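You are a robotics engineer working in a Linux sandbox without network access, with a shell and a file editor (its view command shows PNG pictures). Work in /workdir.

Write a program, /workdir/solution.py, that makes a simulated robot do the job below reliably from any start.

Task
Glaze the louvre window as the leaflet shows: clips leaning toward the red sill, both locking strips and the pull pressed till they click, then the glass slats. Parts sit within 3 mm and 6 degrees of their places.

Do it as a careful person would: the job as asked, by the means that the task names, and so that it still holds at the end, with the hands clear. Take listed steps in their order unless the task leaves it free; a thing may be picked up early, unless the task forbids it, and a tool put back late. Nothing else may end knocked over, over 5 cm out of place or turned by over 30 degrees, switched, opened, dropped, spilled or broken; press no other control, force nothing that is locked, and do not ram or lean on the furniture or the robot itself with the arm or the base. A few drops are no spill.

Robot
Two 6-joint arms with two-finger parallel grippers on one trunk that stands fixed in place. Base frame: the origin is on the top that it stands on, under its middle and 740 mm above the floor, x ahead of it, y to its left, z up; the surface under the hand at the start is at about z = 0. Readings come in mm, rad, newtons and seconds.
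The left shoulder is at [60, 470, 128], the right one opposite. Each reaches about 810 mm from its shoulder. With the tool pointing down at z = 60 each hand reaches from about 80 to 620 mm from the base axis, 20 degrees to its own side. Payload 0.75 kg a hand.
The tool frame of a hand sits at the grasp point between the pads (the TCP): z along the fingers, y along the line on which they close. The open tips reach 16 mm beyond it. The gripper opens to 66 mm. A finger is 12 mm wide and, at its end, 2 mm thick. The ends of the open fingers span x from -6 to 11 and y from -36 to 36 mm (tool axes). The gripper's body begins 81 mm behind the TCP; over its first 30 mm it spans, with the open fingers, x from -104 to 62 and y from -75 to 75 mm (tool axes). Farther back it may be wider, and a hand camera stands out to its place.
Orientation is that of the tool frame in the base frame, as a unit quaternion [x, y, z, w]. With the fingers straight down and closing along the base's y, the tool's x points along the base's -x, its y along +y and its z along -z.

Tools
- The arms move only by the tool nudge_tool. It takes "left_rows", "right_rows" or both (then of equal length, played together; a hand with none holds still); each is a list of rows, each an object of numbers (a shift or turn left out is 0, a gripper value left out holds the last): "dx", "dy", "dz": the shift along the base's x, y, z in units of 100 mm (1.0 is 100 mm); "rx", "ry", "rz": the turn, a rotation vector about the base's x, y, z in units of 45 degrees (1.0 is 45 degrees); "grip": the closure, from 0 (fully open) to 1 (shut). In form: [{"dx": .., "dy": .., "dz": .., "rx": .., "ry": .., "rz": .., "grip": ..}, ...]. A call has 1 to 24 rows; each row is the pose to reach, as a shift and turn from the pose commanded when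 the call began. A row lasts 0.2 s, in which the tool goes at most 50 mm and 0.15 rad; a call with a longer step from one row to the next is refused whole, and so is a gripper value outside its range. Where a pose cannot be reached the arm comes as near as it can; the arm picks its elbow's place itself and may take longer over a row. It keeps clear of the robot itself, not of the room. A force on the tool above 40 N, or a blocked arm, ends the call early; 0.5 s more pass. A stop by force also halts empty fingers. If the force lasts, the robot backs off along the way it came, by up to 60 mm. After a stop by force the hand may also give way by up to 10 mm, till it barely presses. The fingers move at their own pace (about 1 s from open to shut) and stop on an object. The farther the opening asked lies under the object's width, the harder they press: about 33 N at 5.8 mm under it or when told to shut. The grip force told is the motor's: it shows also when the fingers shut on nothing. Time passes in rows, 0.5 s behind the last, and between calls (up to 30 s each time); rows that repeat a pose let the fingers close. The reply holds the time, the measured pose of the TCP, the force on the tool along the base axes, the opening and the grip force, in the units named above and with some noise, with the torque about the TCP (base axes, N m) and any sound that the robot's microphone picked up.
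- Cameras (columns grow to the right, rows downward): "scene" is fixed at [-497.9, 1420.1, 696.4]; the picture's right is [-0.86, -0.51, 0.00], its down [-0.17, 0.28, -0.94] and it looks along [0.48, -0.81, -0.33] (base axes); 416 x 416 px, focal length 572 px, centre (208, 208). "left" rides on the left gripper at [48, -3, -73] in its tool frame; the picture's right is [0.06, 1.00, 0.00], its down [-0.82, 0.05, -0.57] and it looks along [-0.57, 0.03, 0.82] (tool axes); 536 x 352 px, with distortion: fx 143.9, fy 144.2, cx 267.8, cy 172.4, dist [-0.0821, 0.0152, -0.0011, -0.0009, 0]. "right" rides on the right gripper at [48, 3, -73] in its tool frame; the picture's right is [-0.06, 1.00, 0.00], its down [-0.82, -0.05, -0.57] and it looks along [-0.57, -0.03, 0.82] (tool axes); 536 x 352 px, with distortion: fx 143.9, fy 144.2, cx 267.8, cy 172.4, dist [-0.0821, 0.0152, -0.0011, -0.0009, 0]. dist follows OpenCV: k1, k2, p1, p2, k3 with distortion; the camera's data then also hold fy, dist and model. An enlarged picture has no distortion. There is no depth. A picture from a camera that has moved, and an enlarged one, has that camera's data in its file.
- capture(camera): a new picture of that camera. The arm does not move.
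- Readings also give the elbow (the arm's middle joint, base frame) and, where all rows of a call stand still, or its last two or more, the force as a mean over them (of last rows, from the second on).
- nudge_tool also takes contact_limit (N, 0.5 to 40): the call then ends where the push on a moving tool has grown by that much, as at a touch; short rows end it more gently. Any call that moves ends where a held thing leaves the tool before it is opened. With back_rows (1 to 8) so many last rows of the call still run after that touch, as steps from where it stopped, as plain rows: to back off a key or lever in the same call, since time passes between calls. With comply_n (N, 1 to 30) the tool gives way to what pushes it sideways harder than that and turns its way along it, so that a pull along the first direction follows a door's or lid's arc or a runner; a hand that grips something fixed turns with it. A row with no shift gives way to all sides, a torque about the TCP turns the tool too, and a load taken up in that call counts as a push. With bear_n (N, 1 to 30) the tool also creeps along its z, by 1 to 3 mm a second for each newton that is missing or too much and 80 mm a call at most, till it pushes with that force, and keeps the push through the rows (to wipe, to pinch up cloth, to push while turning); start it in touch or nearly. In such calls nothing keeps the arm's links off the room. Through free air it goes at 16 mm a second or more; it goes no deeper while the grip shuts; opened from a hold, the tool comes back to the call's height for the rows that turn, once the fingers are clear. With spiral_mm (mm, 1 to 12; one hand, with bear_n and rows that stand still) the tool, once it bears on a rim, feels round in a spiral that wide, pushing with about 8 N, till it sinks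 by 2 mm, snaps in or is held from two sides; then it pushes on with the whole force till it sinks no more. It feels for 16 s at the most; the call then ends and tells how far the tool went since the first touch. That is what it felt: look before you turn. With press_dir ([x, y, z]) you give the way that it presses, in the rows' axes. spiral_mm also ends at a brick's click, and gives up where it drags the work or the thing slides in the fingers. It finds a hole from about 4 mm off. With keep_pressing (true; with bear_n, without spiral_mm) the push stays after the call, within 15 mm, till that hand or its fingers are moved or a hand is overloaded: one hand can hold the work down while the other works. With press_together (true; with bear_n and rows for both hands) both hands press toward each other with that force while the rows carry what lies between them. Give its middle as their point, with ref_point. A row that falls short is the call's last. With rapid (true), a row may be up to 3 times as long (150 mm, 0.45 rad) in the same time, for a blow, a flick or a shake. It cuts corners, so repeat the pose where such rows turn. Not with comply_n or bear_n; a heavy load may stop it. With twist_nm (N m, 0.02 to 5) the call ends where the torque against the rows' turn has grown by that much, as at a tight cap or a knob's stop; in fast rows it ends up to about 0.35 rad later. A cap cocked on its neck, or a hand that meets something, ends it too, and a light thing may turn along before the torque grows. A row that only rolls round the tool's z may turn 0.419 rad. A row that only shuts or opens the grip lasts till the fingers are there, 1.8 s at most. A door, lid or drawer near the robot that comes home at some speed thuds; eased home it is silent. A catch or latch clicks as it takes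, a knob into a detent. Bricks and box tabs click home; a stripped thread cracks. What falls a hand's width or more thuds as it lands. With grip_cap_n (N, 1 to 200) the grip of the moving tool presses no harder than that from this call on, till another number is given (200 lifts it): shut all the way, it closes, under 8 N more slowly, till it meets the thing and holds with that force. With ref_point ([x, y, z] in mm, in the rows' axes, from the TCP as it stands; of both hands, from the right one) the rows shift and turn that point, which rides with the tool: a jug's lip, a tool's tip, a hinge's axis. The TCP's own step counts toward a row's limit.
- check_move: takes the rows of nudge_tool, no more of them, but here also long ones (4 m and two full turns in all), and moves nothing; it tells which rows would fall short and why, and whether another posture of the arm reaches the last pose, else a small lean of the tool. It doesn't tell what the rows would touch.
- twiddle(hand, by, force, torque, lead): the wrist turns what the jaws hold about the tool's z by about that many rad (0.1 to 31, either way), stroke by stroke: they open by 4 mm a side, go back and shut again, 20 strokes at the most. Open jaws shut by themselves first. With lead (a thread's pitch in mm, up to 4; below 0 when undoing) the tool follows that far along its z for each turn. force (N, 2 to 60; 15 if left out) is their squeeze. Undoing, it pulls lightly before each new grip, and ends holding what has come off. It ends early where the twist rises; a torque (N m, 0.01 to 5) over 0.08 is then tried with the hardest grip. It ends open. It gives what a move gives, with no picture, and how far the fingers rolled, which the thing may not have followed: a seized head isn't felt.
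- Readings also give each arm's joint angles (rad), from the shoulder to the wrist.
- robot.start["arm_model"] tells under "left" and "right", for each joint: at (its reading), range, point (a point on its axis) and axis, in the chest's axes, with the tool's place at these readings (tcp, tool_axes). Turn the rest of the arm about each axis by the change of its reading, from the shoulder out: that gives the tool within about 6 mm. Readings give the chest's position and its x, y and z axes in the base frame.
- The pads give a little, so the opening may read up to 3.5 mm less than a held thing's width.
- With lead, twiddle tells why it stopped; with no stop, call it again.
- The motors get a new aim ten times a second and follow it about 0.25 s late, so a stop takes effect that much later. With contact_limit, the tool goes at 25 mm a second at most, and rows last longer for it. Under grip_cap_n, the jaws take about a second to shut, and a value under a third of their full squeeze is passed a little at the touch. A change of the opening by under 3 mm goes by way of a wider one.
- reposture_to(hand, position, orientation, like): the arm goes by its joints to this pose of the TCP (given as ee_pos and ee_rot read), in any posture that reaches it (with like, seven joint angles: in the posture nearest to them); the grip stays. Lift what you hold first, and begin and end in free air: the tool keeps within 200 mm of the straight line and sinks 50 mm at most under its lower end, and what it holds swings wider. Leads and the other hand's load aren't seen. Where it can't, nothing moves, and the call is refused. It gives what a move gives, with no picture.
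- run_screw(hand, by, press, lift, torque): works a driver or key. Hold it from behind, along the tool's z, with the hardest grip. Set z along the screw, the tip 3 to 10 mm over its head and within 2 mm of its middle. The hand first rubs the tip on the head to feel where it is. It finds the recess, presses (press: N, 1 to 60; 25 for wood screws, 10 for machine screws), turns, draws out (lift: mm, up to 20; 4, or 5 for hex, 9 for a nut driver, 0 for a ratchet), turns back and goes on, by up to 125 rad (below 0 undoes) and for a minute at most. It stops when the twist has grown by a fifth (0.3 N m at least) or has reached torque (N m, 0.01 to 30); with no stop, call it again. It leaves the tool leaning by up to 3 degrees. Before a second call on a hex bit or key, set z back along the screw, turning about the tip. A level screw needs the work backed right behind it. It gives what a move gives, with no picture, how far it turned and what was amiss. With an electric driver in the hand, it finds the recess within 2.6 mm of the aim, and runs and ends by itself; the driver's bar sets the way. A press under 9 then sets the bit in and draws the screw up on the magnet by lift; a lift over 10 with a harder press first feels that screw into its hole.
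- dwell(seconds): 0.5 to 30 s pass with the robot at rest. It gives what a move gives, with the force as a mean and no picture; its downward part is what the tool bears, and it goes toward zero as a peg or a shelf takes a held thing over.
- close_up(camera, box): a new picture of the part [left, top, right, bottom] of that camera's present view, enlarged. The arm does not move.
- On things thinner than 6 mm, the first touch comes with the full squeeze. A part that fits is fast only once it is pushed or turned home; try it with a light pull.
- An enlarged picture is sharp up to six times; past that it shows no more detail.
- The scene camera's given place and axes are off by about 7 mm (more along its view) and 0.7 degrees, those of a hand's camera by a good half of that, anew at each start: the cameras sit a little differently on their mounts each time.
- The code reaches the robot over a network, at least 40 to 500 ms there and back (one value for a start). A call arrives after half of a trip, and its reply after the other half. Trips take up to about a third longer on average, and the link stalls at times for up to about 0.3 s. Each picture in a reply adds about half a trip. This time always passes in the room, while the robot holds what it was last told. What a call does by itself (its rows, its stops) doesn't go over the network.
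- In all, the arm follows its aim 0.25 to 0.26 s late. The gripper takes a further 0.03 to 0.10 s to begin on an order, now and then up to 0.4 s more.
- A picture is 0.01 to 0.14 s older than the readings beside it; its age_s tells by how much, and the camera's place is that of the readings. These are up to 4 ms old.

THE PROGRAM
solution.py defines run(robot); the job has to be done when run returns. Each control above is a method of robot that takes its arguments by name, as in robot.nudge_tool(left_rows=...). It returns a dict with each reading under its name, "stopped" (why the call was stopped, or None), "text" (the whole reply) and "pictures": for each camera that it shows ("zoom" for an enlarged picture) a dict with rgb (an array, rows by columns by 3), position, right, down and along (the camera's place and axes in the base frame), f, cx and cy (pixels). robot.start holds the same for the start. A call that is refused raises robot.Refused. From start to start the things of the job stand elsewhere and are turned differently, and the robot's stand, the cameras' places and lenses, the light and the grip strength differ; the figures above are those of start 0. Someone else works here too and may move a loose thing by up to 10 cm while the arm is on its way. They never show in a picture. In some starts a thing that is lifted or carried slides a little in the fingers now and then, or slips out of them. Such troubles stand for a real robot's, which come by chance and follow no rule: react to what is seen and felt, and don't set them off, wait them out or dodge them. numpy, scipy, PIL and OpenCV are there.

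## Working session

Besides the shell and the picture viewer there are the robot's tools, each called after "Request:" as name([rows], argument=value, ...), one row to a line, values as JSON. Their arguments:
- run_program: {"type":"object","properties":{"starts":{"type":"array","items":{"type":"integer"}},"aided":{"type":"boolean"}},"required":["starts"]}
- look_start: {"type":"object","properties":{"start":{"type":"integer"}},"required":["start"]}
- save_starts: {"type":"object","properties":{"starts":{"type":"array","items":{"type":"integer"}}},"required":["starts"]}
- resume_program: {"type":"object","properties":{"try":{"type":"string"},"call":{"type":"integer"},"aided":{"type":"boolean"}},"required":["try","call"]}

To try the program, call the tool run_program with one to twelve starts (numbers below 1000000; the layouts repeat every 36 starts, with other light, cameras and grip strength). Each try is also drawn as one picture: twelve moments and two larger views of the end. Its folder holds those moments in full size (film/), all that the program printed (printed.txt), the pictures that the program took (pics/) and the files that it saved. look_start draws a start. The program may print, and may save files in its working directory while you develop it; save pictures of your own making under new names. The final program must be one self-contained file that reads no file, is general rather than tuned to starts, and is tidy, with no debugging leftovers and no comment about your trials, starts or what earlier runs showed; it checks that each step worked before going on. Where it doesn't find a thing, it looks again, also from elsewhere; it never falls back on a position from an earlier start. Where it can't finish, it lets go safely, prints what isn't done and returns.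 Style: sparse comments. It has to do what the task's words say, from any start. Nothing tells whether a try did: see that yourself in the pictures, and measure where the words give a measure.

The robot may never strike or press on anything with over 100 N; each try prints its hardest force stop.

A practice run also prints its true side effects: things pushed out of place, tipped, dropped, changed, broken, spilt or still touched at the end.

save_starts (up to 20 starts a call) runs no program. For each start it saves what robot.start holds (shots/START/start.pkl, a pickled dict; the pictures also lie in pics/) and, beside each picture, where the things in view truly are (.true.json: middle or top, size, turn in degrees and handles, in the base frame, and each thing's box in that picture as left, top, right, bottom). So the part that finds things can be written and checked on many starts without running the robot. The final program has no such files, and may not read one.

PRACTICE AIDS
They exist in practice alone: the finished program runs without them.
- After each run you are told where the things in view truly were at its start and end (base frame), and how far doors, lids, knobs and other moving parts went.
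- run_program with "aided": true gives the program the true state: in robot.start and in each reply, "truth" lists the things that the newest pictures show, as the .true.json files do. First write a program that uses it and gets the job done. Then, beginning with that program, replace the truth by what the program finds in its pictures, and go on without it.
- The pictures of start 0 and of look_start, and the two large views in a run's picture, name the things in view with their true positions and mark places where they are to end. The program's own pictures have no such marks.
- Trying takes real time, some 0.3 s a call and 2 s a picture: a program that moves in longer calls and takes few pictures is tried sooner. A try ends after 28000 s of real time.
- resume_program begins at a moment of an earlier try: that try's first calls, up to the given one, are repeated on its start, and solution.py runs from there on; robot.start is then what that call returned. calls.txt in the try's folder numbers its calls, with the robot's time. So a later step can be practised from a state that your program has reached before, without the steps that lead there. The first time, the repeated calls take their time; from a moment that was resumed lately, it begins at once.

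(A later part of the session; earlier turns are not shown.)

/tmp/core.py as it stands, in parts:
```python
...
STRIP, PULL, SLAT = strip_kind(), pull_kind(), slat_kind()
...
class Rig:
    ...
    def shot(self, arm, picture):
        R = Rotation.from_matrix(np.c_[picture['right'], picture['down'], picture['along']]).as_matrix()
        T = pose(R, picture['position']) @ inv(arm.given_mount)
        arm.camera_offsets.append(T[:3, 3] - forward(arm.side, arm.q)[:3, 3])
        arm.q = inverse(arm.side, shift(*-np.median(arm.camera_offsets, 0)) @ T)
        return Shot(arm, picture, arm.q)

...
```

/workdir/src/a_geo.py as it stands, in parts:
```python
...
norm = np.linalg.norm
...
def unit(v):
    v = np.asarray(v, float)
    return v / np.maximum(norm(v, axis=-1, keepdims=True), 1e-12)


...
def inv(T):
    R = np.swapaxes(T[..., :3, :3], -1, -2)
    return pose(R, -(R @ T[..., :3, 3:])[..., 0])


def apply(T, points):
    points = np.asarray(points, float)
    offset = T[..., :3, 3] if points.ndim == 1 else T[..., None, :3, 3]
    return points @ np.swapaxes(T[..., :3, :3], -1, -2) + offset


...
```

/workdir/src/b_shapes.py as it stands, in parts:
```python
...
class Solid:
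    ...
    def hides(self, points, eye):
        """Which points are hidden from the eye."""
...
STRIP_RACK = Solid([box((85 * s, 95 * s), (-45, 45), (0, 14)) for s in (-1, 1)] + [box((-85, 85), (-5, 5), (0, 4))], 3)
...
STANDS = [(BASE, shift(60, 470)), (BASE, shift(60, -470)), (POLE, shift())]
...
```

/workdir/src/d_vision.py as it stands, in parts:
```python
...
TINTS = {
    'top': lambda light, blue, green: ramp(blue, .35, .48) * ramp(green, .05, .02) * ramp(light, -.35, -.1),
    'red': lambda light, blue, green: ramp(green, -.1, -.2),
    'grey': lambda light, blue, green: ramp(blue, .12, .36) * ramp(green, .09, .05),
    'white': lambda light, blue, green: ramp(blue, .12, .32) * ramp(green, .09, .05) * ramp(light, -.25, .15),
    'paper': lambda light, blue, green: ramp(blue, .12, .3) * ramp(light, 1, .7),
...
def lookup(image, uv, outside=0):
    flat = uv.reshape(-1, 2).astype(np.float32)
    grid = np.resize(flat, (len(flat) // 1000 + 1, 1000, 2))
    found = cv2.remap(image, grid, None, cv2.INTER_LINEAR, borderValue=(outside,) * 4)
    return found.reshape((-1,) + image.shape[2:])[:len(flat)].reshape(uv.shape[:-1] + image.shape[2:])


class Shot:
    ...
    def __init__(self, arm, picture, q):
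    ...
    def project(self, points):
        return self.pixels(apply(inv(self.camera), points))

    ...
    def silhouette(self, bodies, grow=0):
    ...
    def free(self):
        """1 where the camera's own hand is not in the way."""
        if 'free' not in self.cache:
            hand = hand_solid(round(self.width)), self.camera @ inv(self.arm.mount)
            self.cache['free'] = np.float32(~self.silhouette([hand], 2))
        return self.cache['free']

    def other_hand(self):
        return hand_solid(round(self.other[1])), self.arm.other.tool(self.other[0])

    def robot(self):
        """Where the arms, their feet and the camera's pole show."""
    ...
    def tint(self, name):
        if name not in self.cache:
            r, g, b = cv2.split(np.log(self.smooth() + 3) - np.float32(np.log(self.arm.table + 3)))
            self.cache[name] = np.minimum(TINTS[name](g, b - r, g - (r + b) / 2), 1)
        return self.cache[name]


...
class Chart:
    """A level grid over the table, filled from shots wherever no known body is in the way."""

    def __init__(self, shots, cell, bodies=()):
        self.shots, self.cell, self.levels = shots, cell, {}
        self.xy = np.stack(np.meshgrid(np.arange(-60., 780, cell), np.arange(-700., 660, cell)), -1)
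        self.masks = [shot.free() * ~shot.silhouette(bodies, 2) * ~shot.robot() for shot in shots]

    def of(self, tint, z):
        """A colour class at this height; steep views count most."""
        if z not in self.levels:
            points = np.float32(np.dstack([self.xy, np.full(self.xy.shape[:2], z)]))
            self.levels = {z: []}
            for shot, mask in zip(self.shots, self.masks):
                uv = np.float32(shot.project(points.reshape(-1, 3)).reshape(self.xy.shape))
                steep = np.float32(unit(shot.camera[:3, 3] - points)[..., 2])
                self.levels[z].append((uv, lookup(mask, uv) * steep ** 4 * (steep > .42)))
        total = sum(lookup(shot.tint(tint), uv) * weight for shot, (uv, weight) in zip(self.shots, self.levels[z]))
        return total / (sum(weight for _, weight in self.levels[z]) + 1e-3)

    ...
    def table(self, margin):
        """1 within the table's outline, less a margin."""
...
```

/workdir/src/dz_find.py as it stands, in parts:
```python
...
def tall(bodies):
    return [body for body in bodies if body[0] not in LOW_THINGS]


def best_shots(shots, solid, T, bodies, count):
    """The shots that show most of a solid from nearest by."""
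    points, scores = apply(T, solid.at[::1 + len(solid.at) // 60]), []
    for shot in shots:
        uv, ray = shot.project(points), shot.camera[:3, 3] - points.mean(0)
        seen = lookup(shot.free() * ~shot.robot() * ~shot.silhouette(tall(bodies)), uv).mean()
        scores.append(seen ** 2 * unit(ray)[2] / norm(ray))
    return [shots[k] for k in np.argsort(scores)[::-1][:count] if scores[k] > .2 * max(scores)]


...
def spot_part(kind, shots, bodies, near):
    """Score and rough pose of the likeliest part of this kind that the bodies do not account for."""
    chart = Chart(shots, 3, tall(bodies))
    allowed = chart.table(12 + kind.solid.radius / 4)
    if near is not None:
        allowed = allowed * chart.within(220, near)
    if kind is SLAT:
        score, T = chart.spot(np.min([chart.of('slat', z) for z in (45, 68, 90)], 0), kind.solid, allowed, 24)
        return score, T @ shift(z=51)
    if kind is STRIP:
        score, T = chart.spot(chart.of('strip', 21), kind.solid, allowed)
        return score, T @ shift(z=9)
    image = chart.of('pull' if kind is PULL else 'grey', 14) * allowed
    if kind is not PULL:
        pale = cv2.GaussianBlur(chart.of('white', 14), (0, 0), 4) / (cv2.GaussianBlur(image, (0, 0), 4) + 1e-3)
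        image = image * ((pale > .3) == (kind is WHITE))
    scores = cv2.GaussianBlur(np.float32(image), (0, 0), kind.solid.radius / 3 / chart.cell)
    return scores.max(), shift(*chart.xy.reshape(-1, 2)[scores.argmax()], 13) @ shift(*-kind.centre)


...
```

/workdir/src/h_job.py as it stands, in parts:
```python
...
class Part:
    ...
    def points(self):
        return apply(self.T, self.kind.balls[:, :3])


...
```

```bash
    def fitted(self, *but):
        """The parts that are in, in the frame's axes."""
        return [(part.kind.solid, PLACES[part.place][1]) for part in self.parts
                if part.place is not None and part not in but]

    def bodies(self, *but):
        loose = [(part.kind.solid, part.T) for part in self.parts
                 if part.place is None and part not in but and part is not self.carried]
        window = [(FRAME, np.eye(4))] + self.fitted(*but)
        return [(solid, self.rig.frame @ T) for solid, T in window] + self.furniture + loose

    def park(self, arm, clear_of=None):
        """Move an arm aside, also from a posture that the other is to take."""
        for turn in (.1, .8, 1.5):
            q = arm.rest(turn)
            if clear_of is None or ball_gap(*arm.balls(q), *arm.other.balls(clear_of)) > 70:
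                break
        if abs(arm.q - q).max() > .1:
            arm.go(q, self.bodies())

    def look_round(self, bodies, jitter=0):
        left, right = self.arms
        shots = []
        for arm, stops in ((right, SURVEY[3:]), (left, SURVEY), (right, SURVEY[:3])):
            for eye, target, roll in stops:
                mirror = np.array([1, arm.side, 1])
                eye = (eye + RNG.uniform(-jitter, jitter, 3) * (1, 1, 0)) * mirror
                try:
                    arm.go(arm.facing(eye, np.r_[target, 0] * mirror, roll * arm.side), bodies, OPEN)
                except Trouble:
                    continue
                shots.append(self.rig.snap(arm))
        return shots

    def take_stock(self):
        """Calibrate, and find the frame, the leaflet, the holders and the parts."""
        rig, shots = self.rig, []
        for arm in self.arms:
            arm.sync()
        for jitter in (0, 30, 50):
            shots = self.look_round(UNSEEN, jitter) + shots[:12]
            try:
                rig.calibrate(shots)
                break
            except Trouble:
                if jitter == 50:
                    raise
        for shot in shots:
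            shot.place()
        score, T = spot_leaflet(shots, self.bodies())
        if score > 1:
            self.furniture.append((LEAFLET, T))
        score, T = spot_holder(TRAY, shots, self.bodies())
        if score > .3:
            rig.doubt(8, 3, T, 1)
            for shot in best_shots(shots, TRAY, T, self.bodies(), 7):
                rig.sight(shot, TRAY, self.bodies())
            for shot in shots:
                shot.place()
            self.furniture.append((TRAY, rig.marks[1]))
        self.list_parts(shots)
        for solid, least in ((SLAT_RACK, .15), (PULL_RACK, .25), (STRIP_RACK, .08)):
            score, T = spot_holder(solid, shots, self.bodies())
            LOG('   holder', nameof(solid), '%.2f' % score, T[:2, 3].round())
            if score > least:
                self.furniture.append((solid, T))

    def list_parts(self, shots, kinds=(SLAT, STRIP, PULL, WHITE, BLACK), near=None):
        """Add the parts that are still missing and show in these shots."""
        for kind in kinds:
            while sum(part.kind is kind for part in self.parts) < sum(wanted is kind for wanted, _ in PLACES):
                T = find_part(kind, shots, self.bodies(), near)
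                if T is None:
                    break
                self.parts.append(Part(kind, T))

    def view(self, arm, points, distance, dislike, but, window=None):
        """A picture of these points, from a direction that is not disliked."""
        for last in (False, False, True):
            try:
                arm.go(arm.viewpoint(points, distance, self.bodies(), dislike, self.bodies(but)), self.bodies(), OPEN)
                return self.rig.snap(arm, points if window is None else window)
            except Trouble:
                if last:
                    raise

    def two_views(self, part, points, distance, window):
        arm = min(self.arms, key=lambda arm: abs(norm(shoulder(arm.side) - points.mean(0)) - 350)
                  + 300 * (arm.side * points[:, 1].mean() < -100))
        self.park(arm.other)
        length = part.T[:3, np.argmax(part.kind.solid.high - part.kind.solid.low)] * part.kind.long
        first = self.view(arm, points, distance, lambda toward: 3 * abs(toward[:, 2] - .9) + 2 * abs(toward @ length),
                          part, window)
        before = unit(first.camera[:3, 3] - points.mean(0))
        return [first, self.view(arm, points, distance, lambda toward: 2 * abs(toward[:, 2] - .85)
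                                 + 4 * abs(toward @ before - .72) + 2 * abs(toward @ length), part, window)]

    def search(self, part):
        """Look for a part about where it was last."""
        near = apply(part.T, part.kind.centre) * (1, 1, 0)
        self.parts.remove(part)
        points = near + lathe(((130, 10), (50, 10)), 8)
        self.list_parts(self.two_views(part, points, 320, near + lathe(((230, 0),), 8)), [part.kind], near)

    def locate(self, part):
        """Measure a loose part from close by, and let it rest on what is under it."""
        kind = part.kind
        for _ in range(2):
            shots = self.two_views(part, part.points(), 130 + kind.solid.radius, part.corners(22))
            T, quality = seek(kind, shots, part.T, self.bodies(part))
            LOG('   seek', kind.name, '%.2f' % quality, apply(T, kind.solid.middle).round(1), 'tilt %.0f' % np.degrees(np.arccos(T[2, 2])), 'low %.1f' % apply(T, kind.solid.corners)[:, 2].min(), 'pic', len(PICS)); [keep('seek %.2f' % quality, shot, [(kind.solid, T)]) for shot in shots]
            if quality > GOOD_FIT:
                drops = np.arange(-5, 5.1, .5)
                points = apply(shift(z=drops) @ T, kind.solid.at[::3])
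                free = (points[..., 2].min(1) > 0) & (clearance(points, 0, self.bodies(part)) > -1)
                part.T = shift(z=drops[free.argmax()] if free.any() and not free[0] else 0) @ T
                return
            if quality < .45:
                break
        self.search(part)
        raise Trouble(f'the {kind.name} is not where it was')

    def sight(self, arms, points, part):
        """Pictures of the frame from these hands, each matched to it; the part may be in the way."""
        rig, clips = self.rig, (WHITE.solid, BLACK.solid)
        shots = [rig.snap(arm, points) for arm in arms]
        window = joined([(FRAME, np.eye(4))] + [body for body in self.fitted(part) if body[0] in clips])
        for doubt in (.7, 3):
            rig.doubt(doubt, doubt / 3)
            bodies = [body for body in self.bodies(part)[1:] if body[0] not in clips] + [(part.kind.solid, part.T)]
            seen = [rig.sight(shot, window, bodies) for shot in shots]
            if seen[0]:
                break
        for shot in shots:
            shot.place()
        if not any(seen):
            self.frame_lost = True
            raise Trouble('the frame is not where it was')
        return shots
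E
cat > src/i_job.py <<'E'


# ---------------------------------------------------------------- handling parts

ATTEMPTS = 7


def squared(grip, planned):
    """The grip after the pads have centred the part and turned its faces to theirs."""
    centre = apply(grip @ inv(planned), PAD)
    turn = twist(np.r_[0, 0, 0, np.cross(grip[:3, :3] @ planned[1, :3], (0, 1, 0))])
    return shift(centre[0], 0, centre[2]) @ turn @ shift(*-centre) @ grip


class Job(Scene):
    """Picks the parts up, passes them from hand to hand and sets them in."""

    frame_lost = False

    @property
    def holder(self):
        return next((arm for arm in self.arms if arm.held), None)

    def approach(self, arm, part, grip, opening):
        """Go to the standoff and measure the part from there; a long one also from beside it."""
        kind, shots, bodies = part.kind, [], self.bodies()
        standoff = part.T @ inv(grip) @ shift(z=-STANDOFF)
        peeks = arm.solve(standoff @ shift(y=np.array([-35, 35, -20, 20])))
        room = np.minimum(arm.room(peeks, bodies, opening), 10)
        if kind.long and room.max() > 4:
            arm.go(peeks[room.argmax()], bodies, opening)
            shots.append(self.rig.snap(arm, part.corners(8)))
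            arm.glide(standoff, step=10)
        else:
            arm.go(arm.solve(standoff), bodies, opening)
        shots.append(self.rig.snap(arm, part.corners(8)))
        for doubt in (kind.doubt(3, 1.5 if kind.long else 3), kind.doubt(6, 5)):
            T, quality, _ = fit(kind.solid, part.T, shots, doubt, loose=spread(.15, .05) if kind.long else None,
                                bodies=self.bodies(part), starts=100)
            if quality > GOOD_FIT:
                part.T = T
                return
        raise Trouble(f'the {kind.name} is not where it was')

    def grasp(self, arm, part, grip, width):
        """Move in from the standoff and shut the fingers on the part."""
        name, tool = part.kind.name, part.T @ inv(grip)
        arm.way_out, opening = tool @ shift(z=-STANDOFF), arm.width
        arm.glide(tool @ shift(z=-24), step=8)
        arm.settle(tool @ shift(z=-15), PAD, (opening - width) / 8, 3)
        arm.glide(tool, step=3, free=False)
        if norm(apply(arm.tool(), PAD) - apply(tool, PAD)) > 2.5:
            arm.glide(tool @ shift(z=1), free=False)
        if norm(apply(arm.tool(), PAD) - apply(tool, PAD)) > 4:
            raise Trouble(f'the fingers met something at the {name}')
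        held = squared(inv(arm.tool()) @ part.T, grip)
        arm.fingers(0)
        LOG('   width %.1f of %.1f' % (arm.width, width))
        if not max(width - 4, 2) < arm.width < width + 2.5:
            arm.fingers(opening)
            raise Trouble(f'the fingers did not close on the {name}')
        arm.held, arm.way_out, self.carried = (part.kind, held), None, part

    def check_grip(self, arm, shots):
        """Measure how the part sits in the hand."""
        (kind, grip), part, tool = arm.held, self.carried, arm.tool()
        loose = spread(.15, .05) if len(shots) > 1 else None
        for doubt in (spread((2, 1, 2), (1, 2.5, 1)), spread((5, 1.5, 5), (3, 9, 3))):
            T, quality, _ = fit(kind.solid, tool @ grip, shots, doubt, tool @ shift(*PAD), loose,
                                bodies=self.bodies(), starts=100)
            if quality > GOOD_FIT:
                arm.held, part.T = (kind, inv(tool) @ T), T
                return
        raise Trouble(f'the {kind.name} is not made out in the hand')

    def glance(self, arm):
        """Check the grip with the hand's own camera, which sees a long part only edge on."""
        part = self.carried
        part.T = arm.tool() @ arm.held[1]
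        if arm.width < 2:
            raise Trouble(f'the {part.kind.name} has slipped out')
        if not part.kind.long:
            self.check_grip(arm, [self.rig.snap(arm, part.corners(8))])

    def examine(self, arm):
        """Find the grip anew with both cameras."""
        part = self.carried
        part.T = arm.tool() @ arm.held[1]
        side, reach = arm.tool()[:3, 1], 110 + part.kind.solid.radius
        shots = [self.view(arm.other, part.points(), reach, lambda toward: -2 * abs(toward @ side), part, part.corners(30)),
                 self.rig.snap(arm, part.corners(30))]
        tool = arm.tool()
        swivels = tool @ shift(*PAD) @ ry([0, -12, 12, -25, 25, -45, 45]) @ shift(*-PAD) @ arm.held[1]
        quality, T = max((fit(part.kind.solid, guess, shots, spread((5, 1.5, 5), (2, 6, 2)), tool @ shift(*PAD),
                              spread(.7, .2), bodies=self.bodies(), starts=100)[1::-1] for guess in swivels),
                         key=lambda found: found[0])
        LOG('   examine %.2f' % quality, D6(part.T, T), 'pic', len(PICS)); [keep('examine %.2f' % quality, shot, [(part.kind.solid, T)]) for shot in shots]
        if quality < GOOD_FIT:
            raise Trouble(f'the {part.kind.name} is not made out in the hand')
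        arm.held, part.T = (part.kind, inv(tool) @ T), T

    def pick(self, plan):
        """Take up the handiest loose part of the plan's kind."""
        def loose():
            return [part for part in self.parts if part.kind is plan.kind and part.place is None]

        if not loose():
            for arm in self.arms:
                self.park(arm)
            self.list_parts(self.look_round(self.bodies(), 30))
        if not loose():
            raise Trouble(f'no {plan.kind.name} is in sight')
        part = min(loose(), key=lambda part: min(plan.first(self.arms, part.T, self.bodies(part))[0], 30) + 6 * part.tries)
        part.tries += 1
        self.locate(part)
        cost, *choice = plan.first(self.arms, part.T, self.bodies(part))
        LOG('   plan %.1f' % cost, *([choice[0].name, apply(inv(choice[1]), PAD).round(), inv(choice[1])[:3, 2], *choice[2:]] if choice else []))
        if cost == np.inf:
            raise Trouble(f'no hand gets at the {part.kind.name}')
        arm, grip, width, opening = choice
        self.park(arm.other, arm.solve(part.T @ inv(grip)))
        self.approach(arm, part, grip, opening)
        self.grasp(arm, part, grip, width)
        part.home = part.T
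        up = part.T[:3, 2] * np.sign(part.T[2, 2]) * 70 if part.kind is SLAT else (0, 0, 50)
        arm.way_out = shift(*up) @ arm.tool()
        arm.back_off()
        self.glance(arm)

    def hand_over(self, giver, grip, width):
        taker, part = giver.other, self.carried
        give = meeting(giver, grip, width, self.bodies())
        self.park(taker, give)
        giver.go(give, self.bodies())
        self.glance(giver)
        self.approach(taker, part, grip, width + PICK_PLAY)
        self.grasp(taker, part, grip, width)
        self.release(giver, STANDOFF)
        self.park(giver)
        self.glance(taker)

    def release(self, arm, back):
        arm.held, arm.way_out = None, arm.tool() @ shift(z=-back)
        arm.fingers(arm.width + PLACE_PLAY + 1)
        arm.back_off()

    def bring(self, plan):
        """Pass the carried part between the hands till one can set it in; gives the turn in which it goes in."""
        for done in range(4):
            arm, options = self.holder, []
            while len(options) < 3 and all(cost > len(options) * HANDOVER_COST + 1.5 for cost, _ in options):
                (cost,), (choice,) = plan.onward(arm, arm.held[1][None], np.array([arm.width + 1]), len(options))
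                options.append((cost + 3 * done * len(options), choice))
            hops = np.argmin([cost for cost, _ in options])
            cost, choice = options[hops]
            LOG('   bring', arm.name, np.array([c for c, _ in options]))
            if cost == np.inf:
                break
            if not hops:
                return choice
            self.hand_over(arm, *choice)
        self.lay_down(self.holder)
        raise Trouble(f'the {plan.kind.name} was not held so that it could go in')

    def watch(self, arm, part, goal):
        """Put the free camera where it sees the part and its place from the side."""
        kind, holder = part.kind, arm.other
        part.T = holder.tool() @ holder.held[1]
        tips = apply(goal @ shift(z=kind.travel), kind.tips)
        points = np.r_[part.points()[::2], np.resize(tips, (20, 3)) + RNG.normal(size=(20, 3)) * (3, 3, 0) + (0, 0, 3)]
        across = unit(tips[0] - tips[1]) if kind.long else unit((holder.tool() @ holder.mount)[:3, 3] - tips[0])
        for last in (False, False, True):
            try:
                arm.go(arm.viewpoint(points, 110 + kind.solid.radius, self.bodies(),
                                     lambda toward: 3 * abs(toward[:, 2] - .6) + 2.5 * abs(toward @ across),
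                                     self.bodies()), self.bodies(), OPEN)
                return
            except Trouble:
                if last:
                    raise

    def insert(self, arm, k, turn):
        """Set the carried part into its place and press it home."""
        rig, part, (kind, place) = self.rig, self.carried, PLACES[k]
        low, high = kind.solid.low - 12, kind.solid.high + (12, 12, 21 + kind.travel)

        def above(up, change=np.eye(4)):
            return rig.frame @ place @ shift(z=up) @ change @ turn @ inv(arm.held[1])

        def heights():
            """How far each tip still is above its seat."""
            return apply(inv(rig.frame @ place) @ arm.tool() @ arm.held[1] @ inv(turn), kind.tips)[:, 2] - kind.tips[:, 2]

        def look(arms):
            part.T = arm.tool() @ arm.held[1]
            self.check_grip(arm, self.sight(arms, box(*zip(low, high), rig.frame @ place), part))
            LOG('   tips', (apply(inv(rig.frame @ place) @ part.T @ inv(turn), kind.tips) - kind.tips).round(1).tolist())

        def push(depth):
            down = -(rig.frame @ place)[:3, 2] * (heights().mean() + depth)
            arm.glide(shift(*down) @ arm.tool(), step=2.5, free=False)
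            LOG('   heights', heights())

        self.park(arm.other, arm.solve(above(kind.travel + 35)))
        arm.go(arm.solve(above(kind.travel + 35)), self.bodies())
        arm.way_out = above(kind.travel + 35)
        arm.glide(above(kind.travel + 10), step=6)
        self.watch(arm.other, part, rig.frame @ place)
        for attempt in range(5):
            look([arm.other, arm])
            if kind is SLAT:
                entered = self.enter_slat(arm, above, (-1) ** attempt)
            else:
                entered = self.enter_peg(arm, above, heights, kind, apply(arm.held[1] @ inv(turn), kind.tips))
            if entered and kind.long:
                part.T = arm.tool() @ arm.held[1]
                look([arm.other, arm])
                entered = heights().max() < (56 if kind is SLAT else kind.travel - 2.2)
            if entered:
                clicks = rig.clicks
                for depth in (3, 8, 14, 20, 26) if kind in (STRIP, PULL) else (3, 8):
                    push(depth)
                    if rig.clicks > clicks if kind in (STRIP, PULL) else heights().mean() < (3 if kind is SLAT else 1.5):
                        arm.glide(arm.tool(), free=False)
                        return
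                if heights().max() < 3:
                    arm.glide(arm.tool(), free=False)
                    return
            arm.glide(shift(*(rig.frame @ place)[:3, 2] * (kind.travel + 10 - heights().min())) @ arm.tool(), free=False)
        raise Trouble(f'the {kind.name} does not go in')

    @staticmethod
    def enter_peg(arm, above, heights, kind, tips):
        """Lower the tips into their holes; where they land on the rim, feel round for them."""
        arm.glide(above(kind.travel + 6), step=2)
        arm.settle(above(kind.travel + 2.5), tips, 1, 3)
        arm.glide(above(kind.travel - 5), step=1.5, free=False)
        LOG('   heights', heights())
        if heights().max() > kind.travel - (4 if kind.long else 2.5):
            steps = np.arange(1, 23)
            wiggle = shift(*(1.3 + steps / 8) * [np.cos(steps * .75), np.sin(steps * .75)]) @ rz(.6 * kind.long * np.sin(steps * .5))
            arm.glide(*above(kind.travel - 5, wiggle), above(kind.travel - 5), step=9, free=False)
            LOG('   wiggled', heights())
        return heights().max() < kind.travel - 1.5

    @staticmethod
    def enter_slat(arm, above, end):
        """Dip one corner into its clip, slide it against the web, then lower the other."""
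        def tilted(x, up, degrees):
            return above(up, shift(116 * end + x * end, 0, -45) @ ry(degrees * end) @ shift(-116 * end, 0, 45))

        arm.glide(tilted(-5, 78, 4))
        arm.settle(tilted(-5, 72, 4), PAD, 1.2, 2)
        arm.glide(tilted(-5, 53, 4), tilted(3, 52, 4), tilted(2.5, 51, 0), tilted(0, 46, 0), step=2, free=False)
        return True

    def inspect(self, arm, part, k):
        """Let go and see that the part sits in its place."""
        kind, place = PLACES[k]
        part.T, self.carried = arm.tool() @ arm.held[1], None
        self.release(arm, 35)
        shots = self.sight([arm.other, arm], part.corners(30), part)
        goal = self.rig.frame @ place
        guess = min(goal @ kind.turns, key=lambda T: angle(T, part.T))
        T, quality, _ = fit(kind.solid, guess, shots, kind.doubt(2, 2), loose=spread(.15, .05), bodies=self.bodies(part))
        off, turned = norm(apply(T, kind.solid.middle) - apply(guess, kind.solid.middle)), angle(T, guess)
        LOG('END', k, '%.2f off %.1f turned %.1f' % (quality, off, turned), D6(guess, T), 'pic', len(PICS)); [keep('end %.2f' % quality, shot, [(kind.solid, T)]) for shot in shots]
        if quality < .5 or off > 3 or turned > 6:
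            raise Trouble(f'the {kind.name} does not sit in its place')
        part.place = k

    def lay_down(self, arm):
        """Put the carried part back, or else on a free spot of the table."""
        (kind, grip), part, n = arm.held, self.carried, 1500
        lying = rz(RNG.uniform(0, 360, n)) @ pose(np.array([part.home, arm.tool() @ grip])[np.arange(n) % 2, :3, :3])
        lying = shift(*RNG.uniform((180, -450), (560, 450), (n, 2)).T, 1 - apply(lying, kind.solid.corners)[..., 2].min(1)) @ lying
        lying = lying[clearance(apply(shift(z=30) @ lying, kind.balls[:, :3]), 40, self.bodies() + FIXTURES) > -12]
        lying = np.r_[shift(z=1) @ part.home @ kind.turns, lying]
        tools = lying @ inv(grip)
        rows = np.stack([tools, shift(z=60) @ tools, tools @ shift(z=-35)], 1)
        cost = rate(arm, rows, np.full(len(rows), round(arm.width + PLACE_PLAY)), self.bodies())
        cost[len(kind.turns):] += 3 + apply(lying, kind.centre)[len(kind.turns):, 2] / 5
        if cost.min() == np.inf:
            raise Trouble(f'there is no room to lay the {kind.name} down')
        tool, lifted, _ = rows[cost.argmin()]
        self.park(arm.other, arm.solve(lifted))
        arm.go(arm.solve(lifted), self.bodies())
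        arm.glide(tool, free=False)
        part.T, self.carried = arm.tool() @ grip, None
        self.release(arm, 35)

    def recover(self):
        """Get the hands clear and learn what is held and where the frame is."""
        for arm in sorted(self.arms, key=lambda arm: arm.held is not None):
            if arm.held and arm.width < 2:
                self.carried.T, arm.held = arm.tool() @ arm.held[1], None
            arm.back_off()
        if self.carried and not self.holder:
            dropped, self.carried = self.carried, None
            self.search(dropped)
        if self.frame_lost:
            arm = self.holder.other if self.holder else self.arms[0]
            self.park(arm.other)
            points = apply(self.rig.frame, lathe(((220, 40), (100, 40)), 8))
            shots = [self.view(arm, points, 380, lambda toward: 4 * abs(toward[:, 2] - .9) + toward @ side, None)
                     for side in apply(rz([0, 120, 240]), (1, 0, 0))]
            self.rig.find_frame(shots, self.fitted())
            self.frame_lost = False
        if self.holder:
            self.examine(self.holder)

    def fill(self, k):
        """Bring a part into the k-th place, trying again after any trouble."""
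        kind, place = PLACES[k]
        for attempt in range(ATTEMPTS):
            try:
                if attempt:
                    self.recover()
                plan = Plan(kind, self.rig.frame @ place, self.bodies())
                if not self.carried:
                    self.pick(plan)
                    plan = Plan(kind, self.rig.frame @ place, self.bodies())
                turn = self.bring(plan)
                self.insert(self.holder, k, turn)
                return self.inspect(self.holder, self.carried, k)
            except Trouble:
                if attempt == ATTEMPTS - 1:
                    raise

    def finish(self):
        """Lay down what is still held and move both hands away."""
        steps = [arm.back_off for arm in self.arms] + [lambda: self.holder and self.lay_down(self.holder)]
        for step in steps + [lambda arm=arm: self.park(arm) for arm in self.arms]:
            try:
                step()
            except Trouble as trouble:
                print(trouble)


def run(robot):
    job, done = Job(robot), 0
    try:
        job.take_stock()
        for done in range(len(PLACES)):
            job.fill(done)
        print('The window is glazed.')
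    except Trouble as trouble:
        print(f'Stopped: {trouble}. Not fitted:', ', '.join(kind.name for kind, _ in PLACES[done:]))
    job.finish()
E
python3 - <<'E'
s=open('/workdir/src/e_arm.py').read()
s=s.replace('''    def fingers(self, opening):''','''    def back_off(self):
        """Leave close quarters by the way that was noted for it."""
        T, self.way_out = self.way_out, None
        if T is not None:
            self.glide(T, step=7, free=False)

    def fingers(self, opening):''')
s=s.replace('''        self.follow(self.route(q, bodies), .6 if''','''        self.way_out = None
        self.follow(self.route(q, bodies), .6 if''')
open('/workdir/src/e_arm.py','w').write(s)
s=open('/workdir/src/g_plan.py').read()
s=s.replace('"""Postures of the giver, and of the taker at its standoff, for handing a part over."""','"""A posture of the giver from which the other hand can take the part."""').replace("return give[k, 0], take[k, 1]","return give[k, 0]")
open('/workdir/src/g_plan.py','w').write(s)
s=open('/workdir/src/x_dev.py').read()
s=s.replace("('grasp','check_grip','inspect','sight','locate','check')","('approach','check_grip','sight')")
s=s.replace("for name in ('pick','hand_over','insert','press','fill','recover','search','locate','lay_down'):","for name in ('pick','hand_over','insert','fill','recover','search','locate','lay_down','finish'):")
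s=s.replace("('Job','Rig','Arm','Shot','Part','Solid','Plan')","('Job','Scene','Rig','Arm','Shot','Part','Solid','Plan')")
s=s.replace("if who!='sight' or r[1]<.7:","if who!='sight' or r[1]<.62:")
s=s.replace("def keep(tag,shot,bodies):\n    PICS.append((tag,copy(shot),[(b,T.copy()) for b,T in bodies]))\ndef finish():\n    dump(PICS,'pics.pkl'); dump(MOVES,'moves.pkl')",
'''def keep(tag,shot,bodies):
    s=copy(shot); s.rgb=cv2.imencode('.jpg',np.uint8(s.rgb),[1,95])[1]; s.cache={}
    PICS.append((tag,s,[(FRAME if nameof(b)=='?' else b,T.copy()) for b,T in bodies]))
def finish():
    dump(PICS,'pics.pkl'); dump(MOVES,'moves.pkl')
def pics(run):
    P=undump(f'/workdir/runs/{run}/pics.pkl')
    for _,s,_ in P:
        if s.rgb.ndim<3: s.rgb=cv2.imdecode(s.rgb,1)
    return P''')
open('/workdir/src/x_dev.py','w').write(s)
s=open('/workdir/dev/pv.py').read()
s=s.replace("P=undump(f'/workdir/runs/{d}/pics.pkl')","P=pics(d)")
open('/workdir/dev/pv.py','w').write(s)
E
cat > src/x_full.py <<'E'
_run=run
def checkpoints():
    _fill=Job.fill
    def fill(s,k):
        mark(s,'k%d'%k); return _fill(s,k)
    Job.fill=fill
def run(robot):
    spy_on(); checkpoints()
    try: _run(Spy(robot))
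    finally:
        import resource
        LOG('cpu',time.process_time(),'mem',resource.getrusage(0).ru_maxrss//1000); finish()
E
./mk.sh x_full.py; cd dev; export OMP_NUM_THREADS=1; cat > q6.py <<'E'
from h import *
import resource
core.LOG=lambda *a: L.append(' '.join(map(str,a)).strip())
for s in list(map(int,sys.argv[1:])) or S12:
    L=[]; rig,shots=load(s); job=Job.__new__(Job); job.rig=rig; job.arms=rig.arms; job.parts,job.furniture,job.carried=[],[],None
    job.look_round=lambda *a: shots
    for a in rig.arms: a.sync=lambda:None
    t=time.time(); job.take_stock(); TT=things(s)
    out=''
    for p in job.parts:
        c=apply(p.T,p.kind.solid.middle); tr=min([x for x in TT if (p.kind.name.split()[-1] if p.kind is not SLAT else 'glass') in x['name']],key=lambda t:norm(c-t['centre']))
        out+=' %s%.0f'%(p.kind.name[:2],norm(c-tr['centre']))
    print(s,len(job.parts),out,'%.0fs'%(time.time()-t),resource.getrusage(0).ru_maxrss//1000,[l for l in L if 'holder' in l or float(l.split('[')[0].split()[-1])<.63])
    del job.look_round
    for a in rig.arms: del a.sync
    rig.robot=None; dump(job,f'/tmp/job{s}.pkl')
E
python3 q6.py 0 1 5 6 8 15 > /tmp/o1 2>&1 & python3 q6.py 18 19 21 27 29 34 > /tmp/o2 2>&1; wait; cat /tmp/o1 /tmp/o2
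```

```text
2039 solution.py
0 12  sl4 sl4 sl4 st3 st9 pu2 wh2 wh4 wh4 bl3 bl4 bl3 23s 265 ['holder SLAT_RACK 0.35 [316. 322.]', 'holder PULL_RACK 0.64 [ 479. -300.]', 'holder STRIP_RACK 0.32 [ 352. -236.]']
1 12  sl4 sl4 sl19 st3 st5 pu6 wh7 wh5 wh7 bl6 bl6 bl4 21s 273 ['find white clip 0.57 0.53 [  55. -333.   13.]', 'find white clip 0.57 0.53 [  54. -332.    7.]', 'holder SLAT_RACK 0.33 [275. 462.]', 'holder PULL_RACK 0.60 [ 428. -153.]', 'holder STRIP_RACK 0.05 [303. -88.]']
5 12  sl3 sl3 sl117 st2 st4 pu4 wh2 wh3 wh5 bl3 bl5 bl4 23s 276 ['find slat 0.41 0.55 [206. 348.  52.]', 'find slat 0.22 0.13 [ 705. -111.   51.]', 'find slat 0.26 0.10 [ 714. -183.   52.]', 'holder SLAT_RACK 0.33 [277. 465.]', 'holder PULL_RACK 0.66 [ 429. -149.]', 'holder STRIP_RACK 0.15 [303. -85.]']
6 12  sl3 sl3 sl3 st5 st8 pu8 wh14 wh3 wh7 bl6 bl5 bl7 26s 282 ['holder SLAT_RACK 0.32 [327. 469.]', 'holder PULL_RACK 0.56 [ 487. -148.]', 'holder STRIP_RACK 0.17 [360. -83.]']
8 12  sl2 sl3 sl3 st2 st2 pu5 wh3 wh2 wh2 bl5 bl2 bl3 27s 283 ['holder SLAT_RACK 0.29 [318. 411.]', 'holder PULL_RACK 0.60 [ 477. -201.]', 'holder STRIP_RACK 0.07 [ 471. -379.]']
15 12  sl14 sl13 sl13 st5 st10 pu6 wh10 wh6 wh5 bl3 bl7 bl4 26s 287 ['holder SLAT_RACK 0.29 [307. 418.]', 'holder PULL_RACK 0.52 [ 478. -194.]', 'holder STRIP_RACK 0.20 [ 351. -131.]']
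18 12  sl8 sl8 sl83 st4 st7 pu5 wh8 wh7 wh5 bl10 bl5 bl6 25s 265 ['find slat 0.49 0.62 [198. 382.  51.]', 'find slat 0.21 0.08 [678. 455.  51.]', 'find slat 0.23 0.13 [682. 498.  51.]', 'holder SLAT_RACK 0.33 [268. 463.]', 'holder PULL_RACK 0.61 [ 425. -151.]', 'holder STRIP_RACK 0.08 [299. -86.]']
19 12  sl4 sl5 sl5 st6 st2 pu2 wh2 wh3 wh6 bl6 bl4 bl1 19s 277 ['holder SLAT_RACK 0.33 [324. 463.]', 'holder PULL_RACK 0.52 [ 482. -153.]', 'holder STRIP_RACK 0.18 [357. -85.]']
21 12  sl4 sl3 sl4 st7 st4 pu6 wh4 wh4 wh6 bl4 bl5 bl6 17s 277 ['holder SLAT_RACK 0.27 [321. 413.]', 'holder PULL_RACK 0.55 [ 485. -200.]', 'holder STRIP_RACK 0.08 [342. 518.]']
27 12  sl4 sl4 sl4 st11 st10 pu13 wh12 wh11 wh11 bl8 bl11 bl9 25s 281 ['holder SLAT_RACK 0.28 [325. 413.]', 'holder PULL_RACK 0.53 [ 489. -197.]', 'holder STRIP_RACK 0.08 [346. 519.]']
29 12  sl7 sl6 sl7 st7 st4 pu2 wh4 wh4 wh8 bl5 bl4 bl4 25s 285 ['holder SLAT_RACK 0.32 [324. 415.]', 'holder PULL_RACK 0.33 [ 486. -199.]', 'holder STRIP_RACK 0.13 [ 358. -132.]']
34 12  sl8 sl7 sl7 st5 st4 pu6 wh4 wh5 wh1 bl6 bl6 bl11 26s 285 ['holder SLAT_RACK 0.29 [316. 417.]', 'holder PULL_RACK 0.55 [ 480. -196.]', 'holder STRIP_RACK 0.05 [ 476. -358.]']
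```

```bash
cd /workdir; python3 - <<'E'
s=open('src/d_vision.py').read()
s=s.replace("def __init__(self, shots, cell, bodies=()):","def __init__(self, shots, cell, bodies=(), robot=True):")
s=s.replace("* ~shot.robot() for shot in shots]","* ~(robot and shot.robot()) for shot in shots]").replace("~(robot and shot.robot())","~(shot.robot() & robot)")
s=s.replace("self.masks = [shot.free() * ~shot.silhouette(bodies, 2) * ~(shot.robot() & robot) for shot in shots]","self.masks = [np.uint8(shot.free() * ~shot.silhouette(bodies, 2) * ~(shot.robot() & robot)) for shot in shots]")
s=s.replace('''            self.cache[name] = np.minimum(TINTS[name](g, b - r, g - (r + b) / 2), 1)
        return self.cache[name]''','''            self.cache[name] = np.uint8(255 * TINTS[name](g, b - r, g - (r + b) / 2))
        return self.cache[name] / np.float32(255)''')
s=s.replace("steep ** 4 * (steep > .42)))","steep ** 4 * (steep > .42)))")
open('src/d_vision.py','w').write(s)
s=open('src/dz_find.py').read()
s=s.replace("    chart = Chart(shots, 3, tall(bodies))\n    allowed = chart.table(12","    chart = Chart(shots, 3, tall(bodies), kind is not SLAT)\n    allowed = chart.table(12")
s=s.replace('''        uv, ray = shot.project(points), shot.camera[:3, 3] - points.mean(0)
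        seen = lookup(shot.free() * ~shot.robot() * ~shot.silhouette(tall(bodies)), uv).mean()
        scores.append(seen ** 2 * unit(ray)[2] / norm(ray))
''','''        eye, seen = shot.camera[:3, 3], lookup(shot.free(), shot.project(points))
        for other, at in tall(bodies) + STANDS + [shot.other_hand()]:
            seen *= ~other.hides(apply(inv(at), points), apply(inv(at), eye))
        scores.append(seen.mean() ** 2 * unit(eye - points.mean(0))[2] / norm(eye - points.mean(0)))
''').replace("if scores[k] > .2 * max(scores)]","if scores[k] >= .2 * max(scores)]")
open('src/dz_find.py','w').write(s)
s=open('src/h_job.py').read()
s=s.replace("(STRIP_RACK, .08)","(STRIP_RACK, .1)")
open('src/h_job.py','w').write(s)
E
./mk.sh x_full.py; cd dev; export OMP_NUM_THREADS=1; python3 -c "
from h import *
import resource; print(resource.getrusage(0).ru_maxrss//1000)"; python3 q6.py 0 1 5 > /tmp/o1 2>&1 & python3 q6.py 18 19 21 > /tmp/o2 2>&1; wait; cat /tmp/o1 /tmp/o2; free -m
```

```text
2040 solution.py
147
0 12  sl4 sl4 sl4 st3 st9 pu2 wh2 wh4 wh4 bl3 bl5 bl3 28s 230 ['find pull 0.76 0.62 [ 354. -259.   17.]', 'holder SLAT_RACK 0.33 [316. 322.]', 'holder PULL_RACK 0.64 [ 479. -300.]', 'holder STRIP_RACK 0.32 [ 352. -236.]']
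1 12  sl4 sl3 sl20 st2 st5 pu5 wh7 wh4 wh5 bl5 bl7 bl3 28s 233 ['find white clip 0.57 0.60 [  58. -332.   19.]', 'find white clip 0.57 0.60 [  56. -332.   13.]', 'holder SLAT_RACK 0.32 [277. 462.]', 'holder PULL_RACK 0.60 [ 429. -153.]', 'holder STRIP_RACK 0.05 [304. -88.]']
5 12  sl4 sl3 sl124 st1 st3 pu3 wh3 wh5 wh6 bl5 bl5 bl5 27s 235 ['find slat 0.42 0.47 [206. 341.  51.]', 'find slat 0.22 0.11 [ 703. -108.   51.]', 'find slat 0.25 0.11 [ 708. -181.   51.]', 'holder SLAT_RACK 0.32 [275. 464.]', 'holder PULL_RACK 0.66 [ 429. -149.]', 'holder STRIP_RACK 0.15 [303. -85.]']
18 12  sl8 sl8 sl83 st4 st8 pu6 wh6 wh6 wh5 bl7 bl5 bl6 30s 229 ['find slat 0.49 0.62 [198. 382.  51.]', 'find slat 0.21 0.06 [676. 446.  51.]', 'find slat 0.22 0.10 [686. 464.  51.]', 'holder SLAT_RACK 0.31 [267. 463.]', 'holder PULL_RACK 0.61 [ 425. -151.]', 'holder STRIP_RACK 0.08 [299. -86.]']
19 12  sl4 sl6 sl5 st5 st2 pu2 wh2 wh2 wh7 bl3 bl7 bl2 26s 233 ['holder SLAT_RACK 0.33 [324. 463.]', 'holder PULL_RACK 0.52 [ 482. -153.]', 'holder STRIP_RACK 0.18 [357. -84.]']
21 12  sl4 sl3 sl4 st7 st4 pu5 wh4 wh8 wh6 bl4 bl5 bl6 24s 238 ['holder SLAT_RACK 0.26 [321. 413.]', 'holder PULL_RACK 0.55 [ 485. -200.]', 'holder STRIP_RACK 0.07 [308. 518.]']
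               total        used        free      shared  buff/cache   available
Mem:            3984         338        3570          13         296        3646
Swap:              0           0           0
```

```bash
cd /workdir && wc -l src/*.py && cat mk.sh && ls runs | tail -5
```

```text
   169 src/a_geo.py
   184 src/b_shapes.py
    89 src/c_kinds.py
   315 src/d_vision.py
   137 src/dz_find.py
   263 src/e_arm.py
   142 src/f_rig.py
   118 src/g_plan.py
   168 src/h_job.py
   349 src/i_job.py
    40 src/x_ctl.py
    94 src/x_dev.py
    43 src/x_e1.py
    25 src/x_e2.py
    31 src/x_e3.py
    32 src/x_e4.py
    12 src/x_full.py
    45 src/x_meas.py
    42 src/x_survey.py
  2298 total
#!/bin/bash
cd /workdir
export LC_ALL=C
if [ -z "$1" ]; then cat src/[a-w]*_*.py > solution.py; else cat src/[a-w]*_*.py src/x_dev.py src/$1 > solution.py; fi
python3 -m py_compile solution.py && wc -l solution.py
016_start0
017_start0
018_start0
019_start0
020_start0
```

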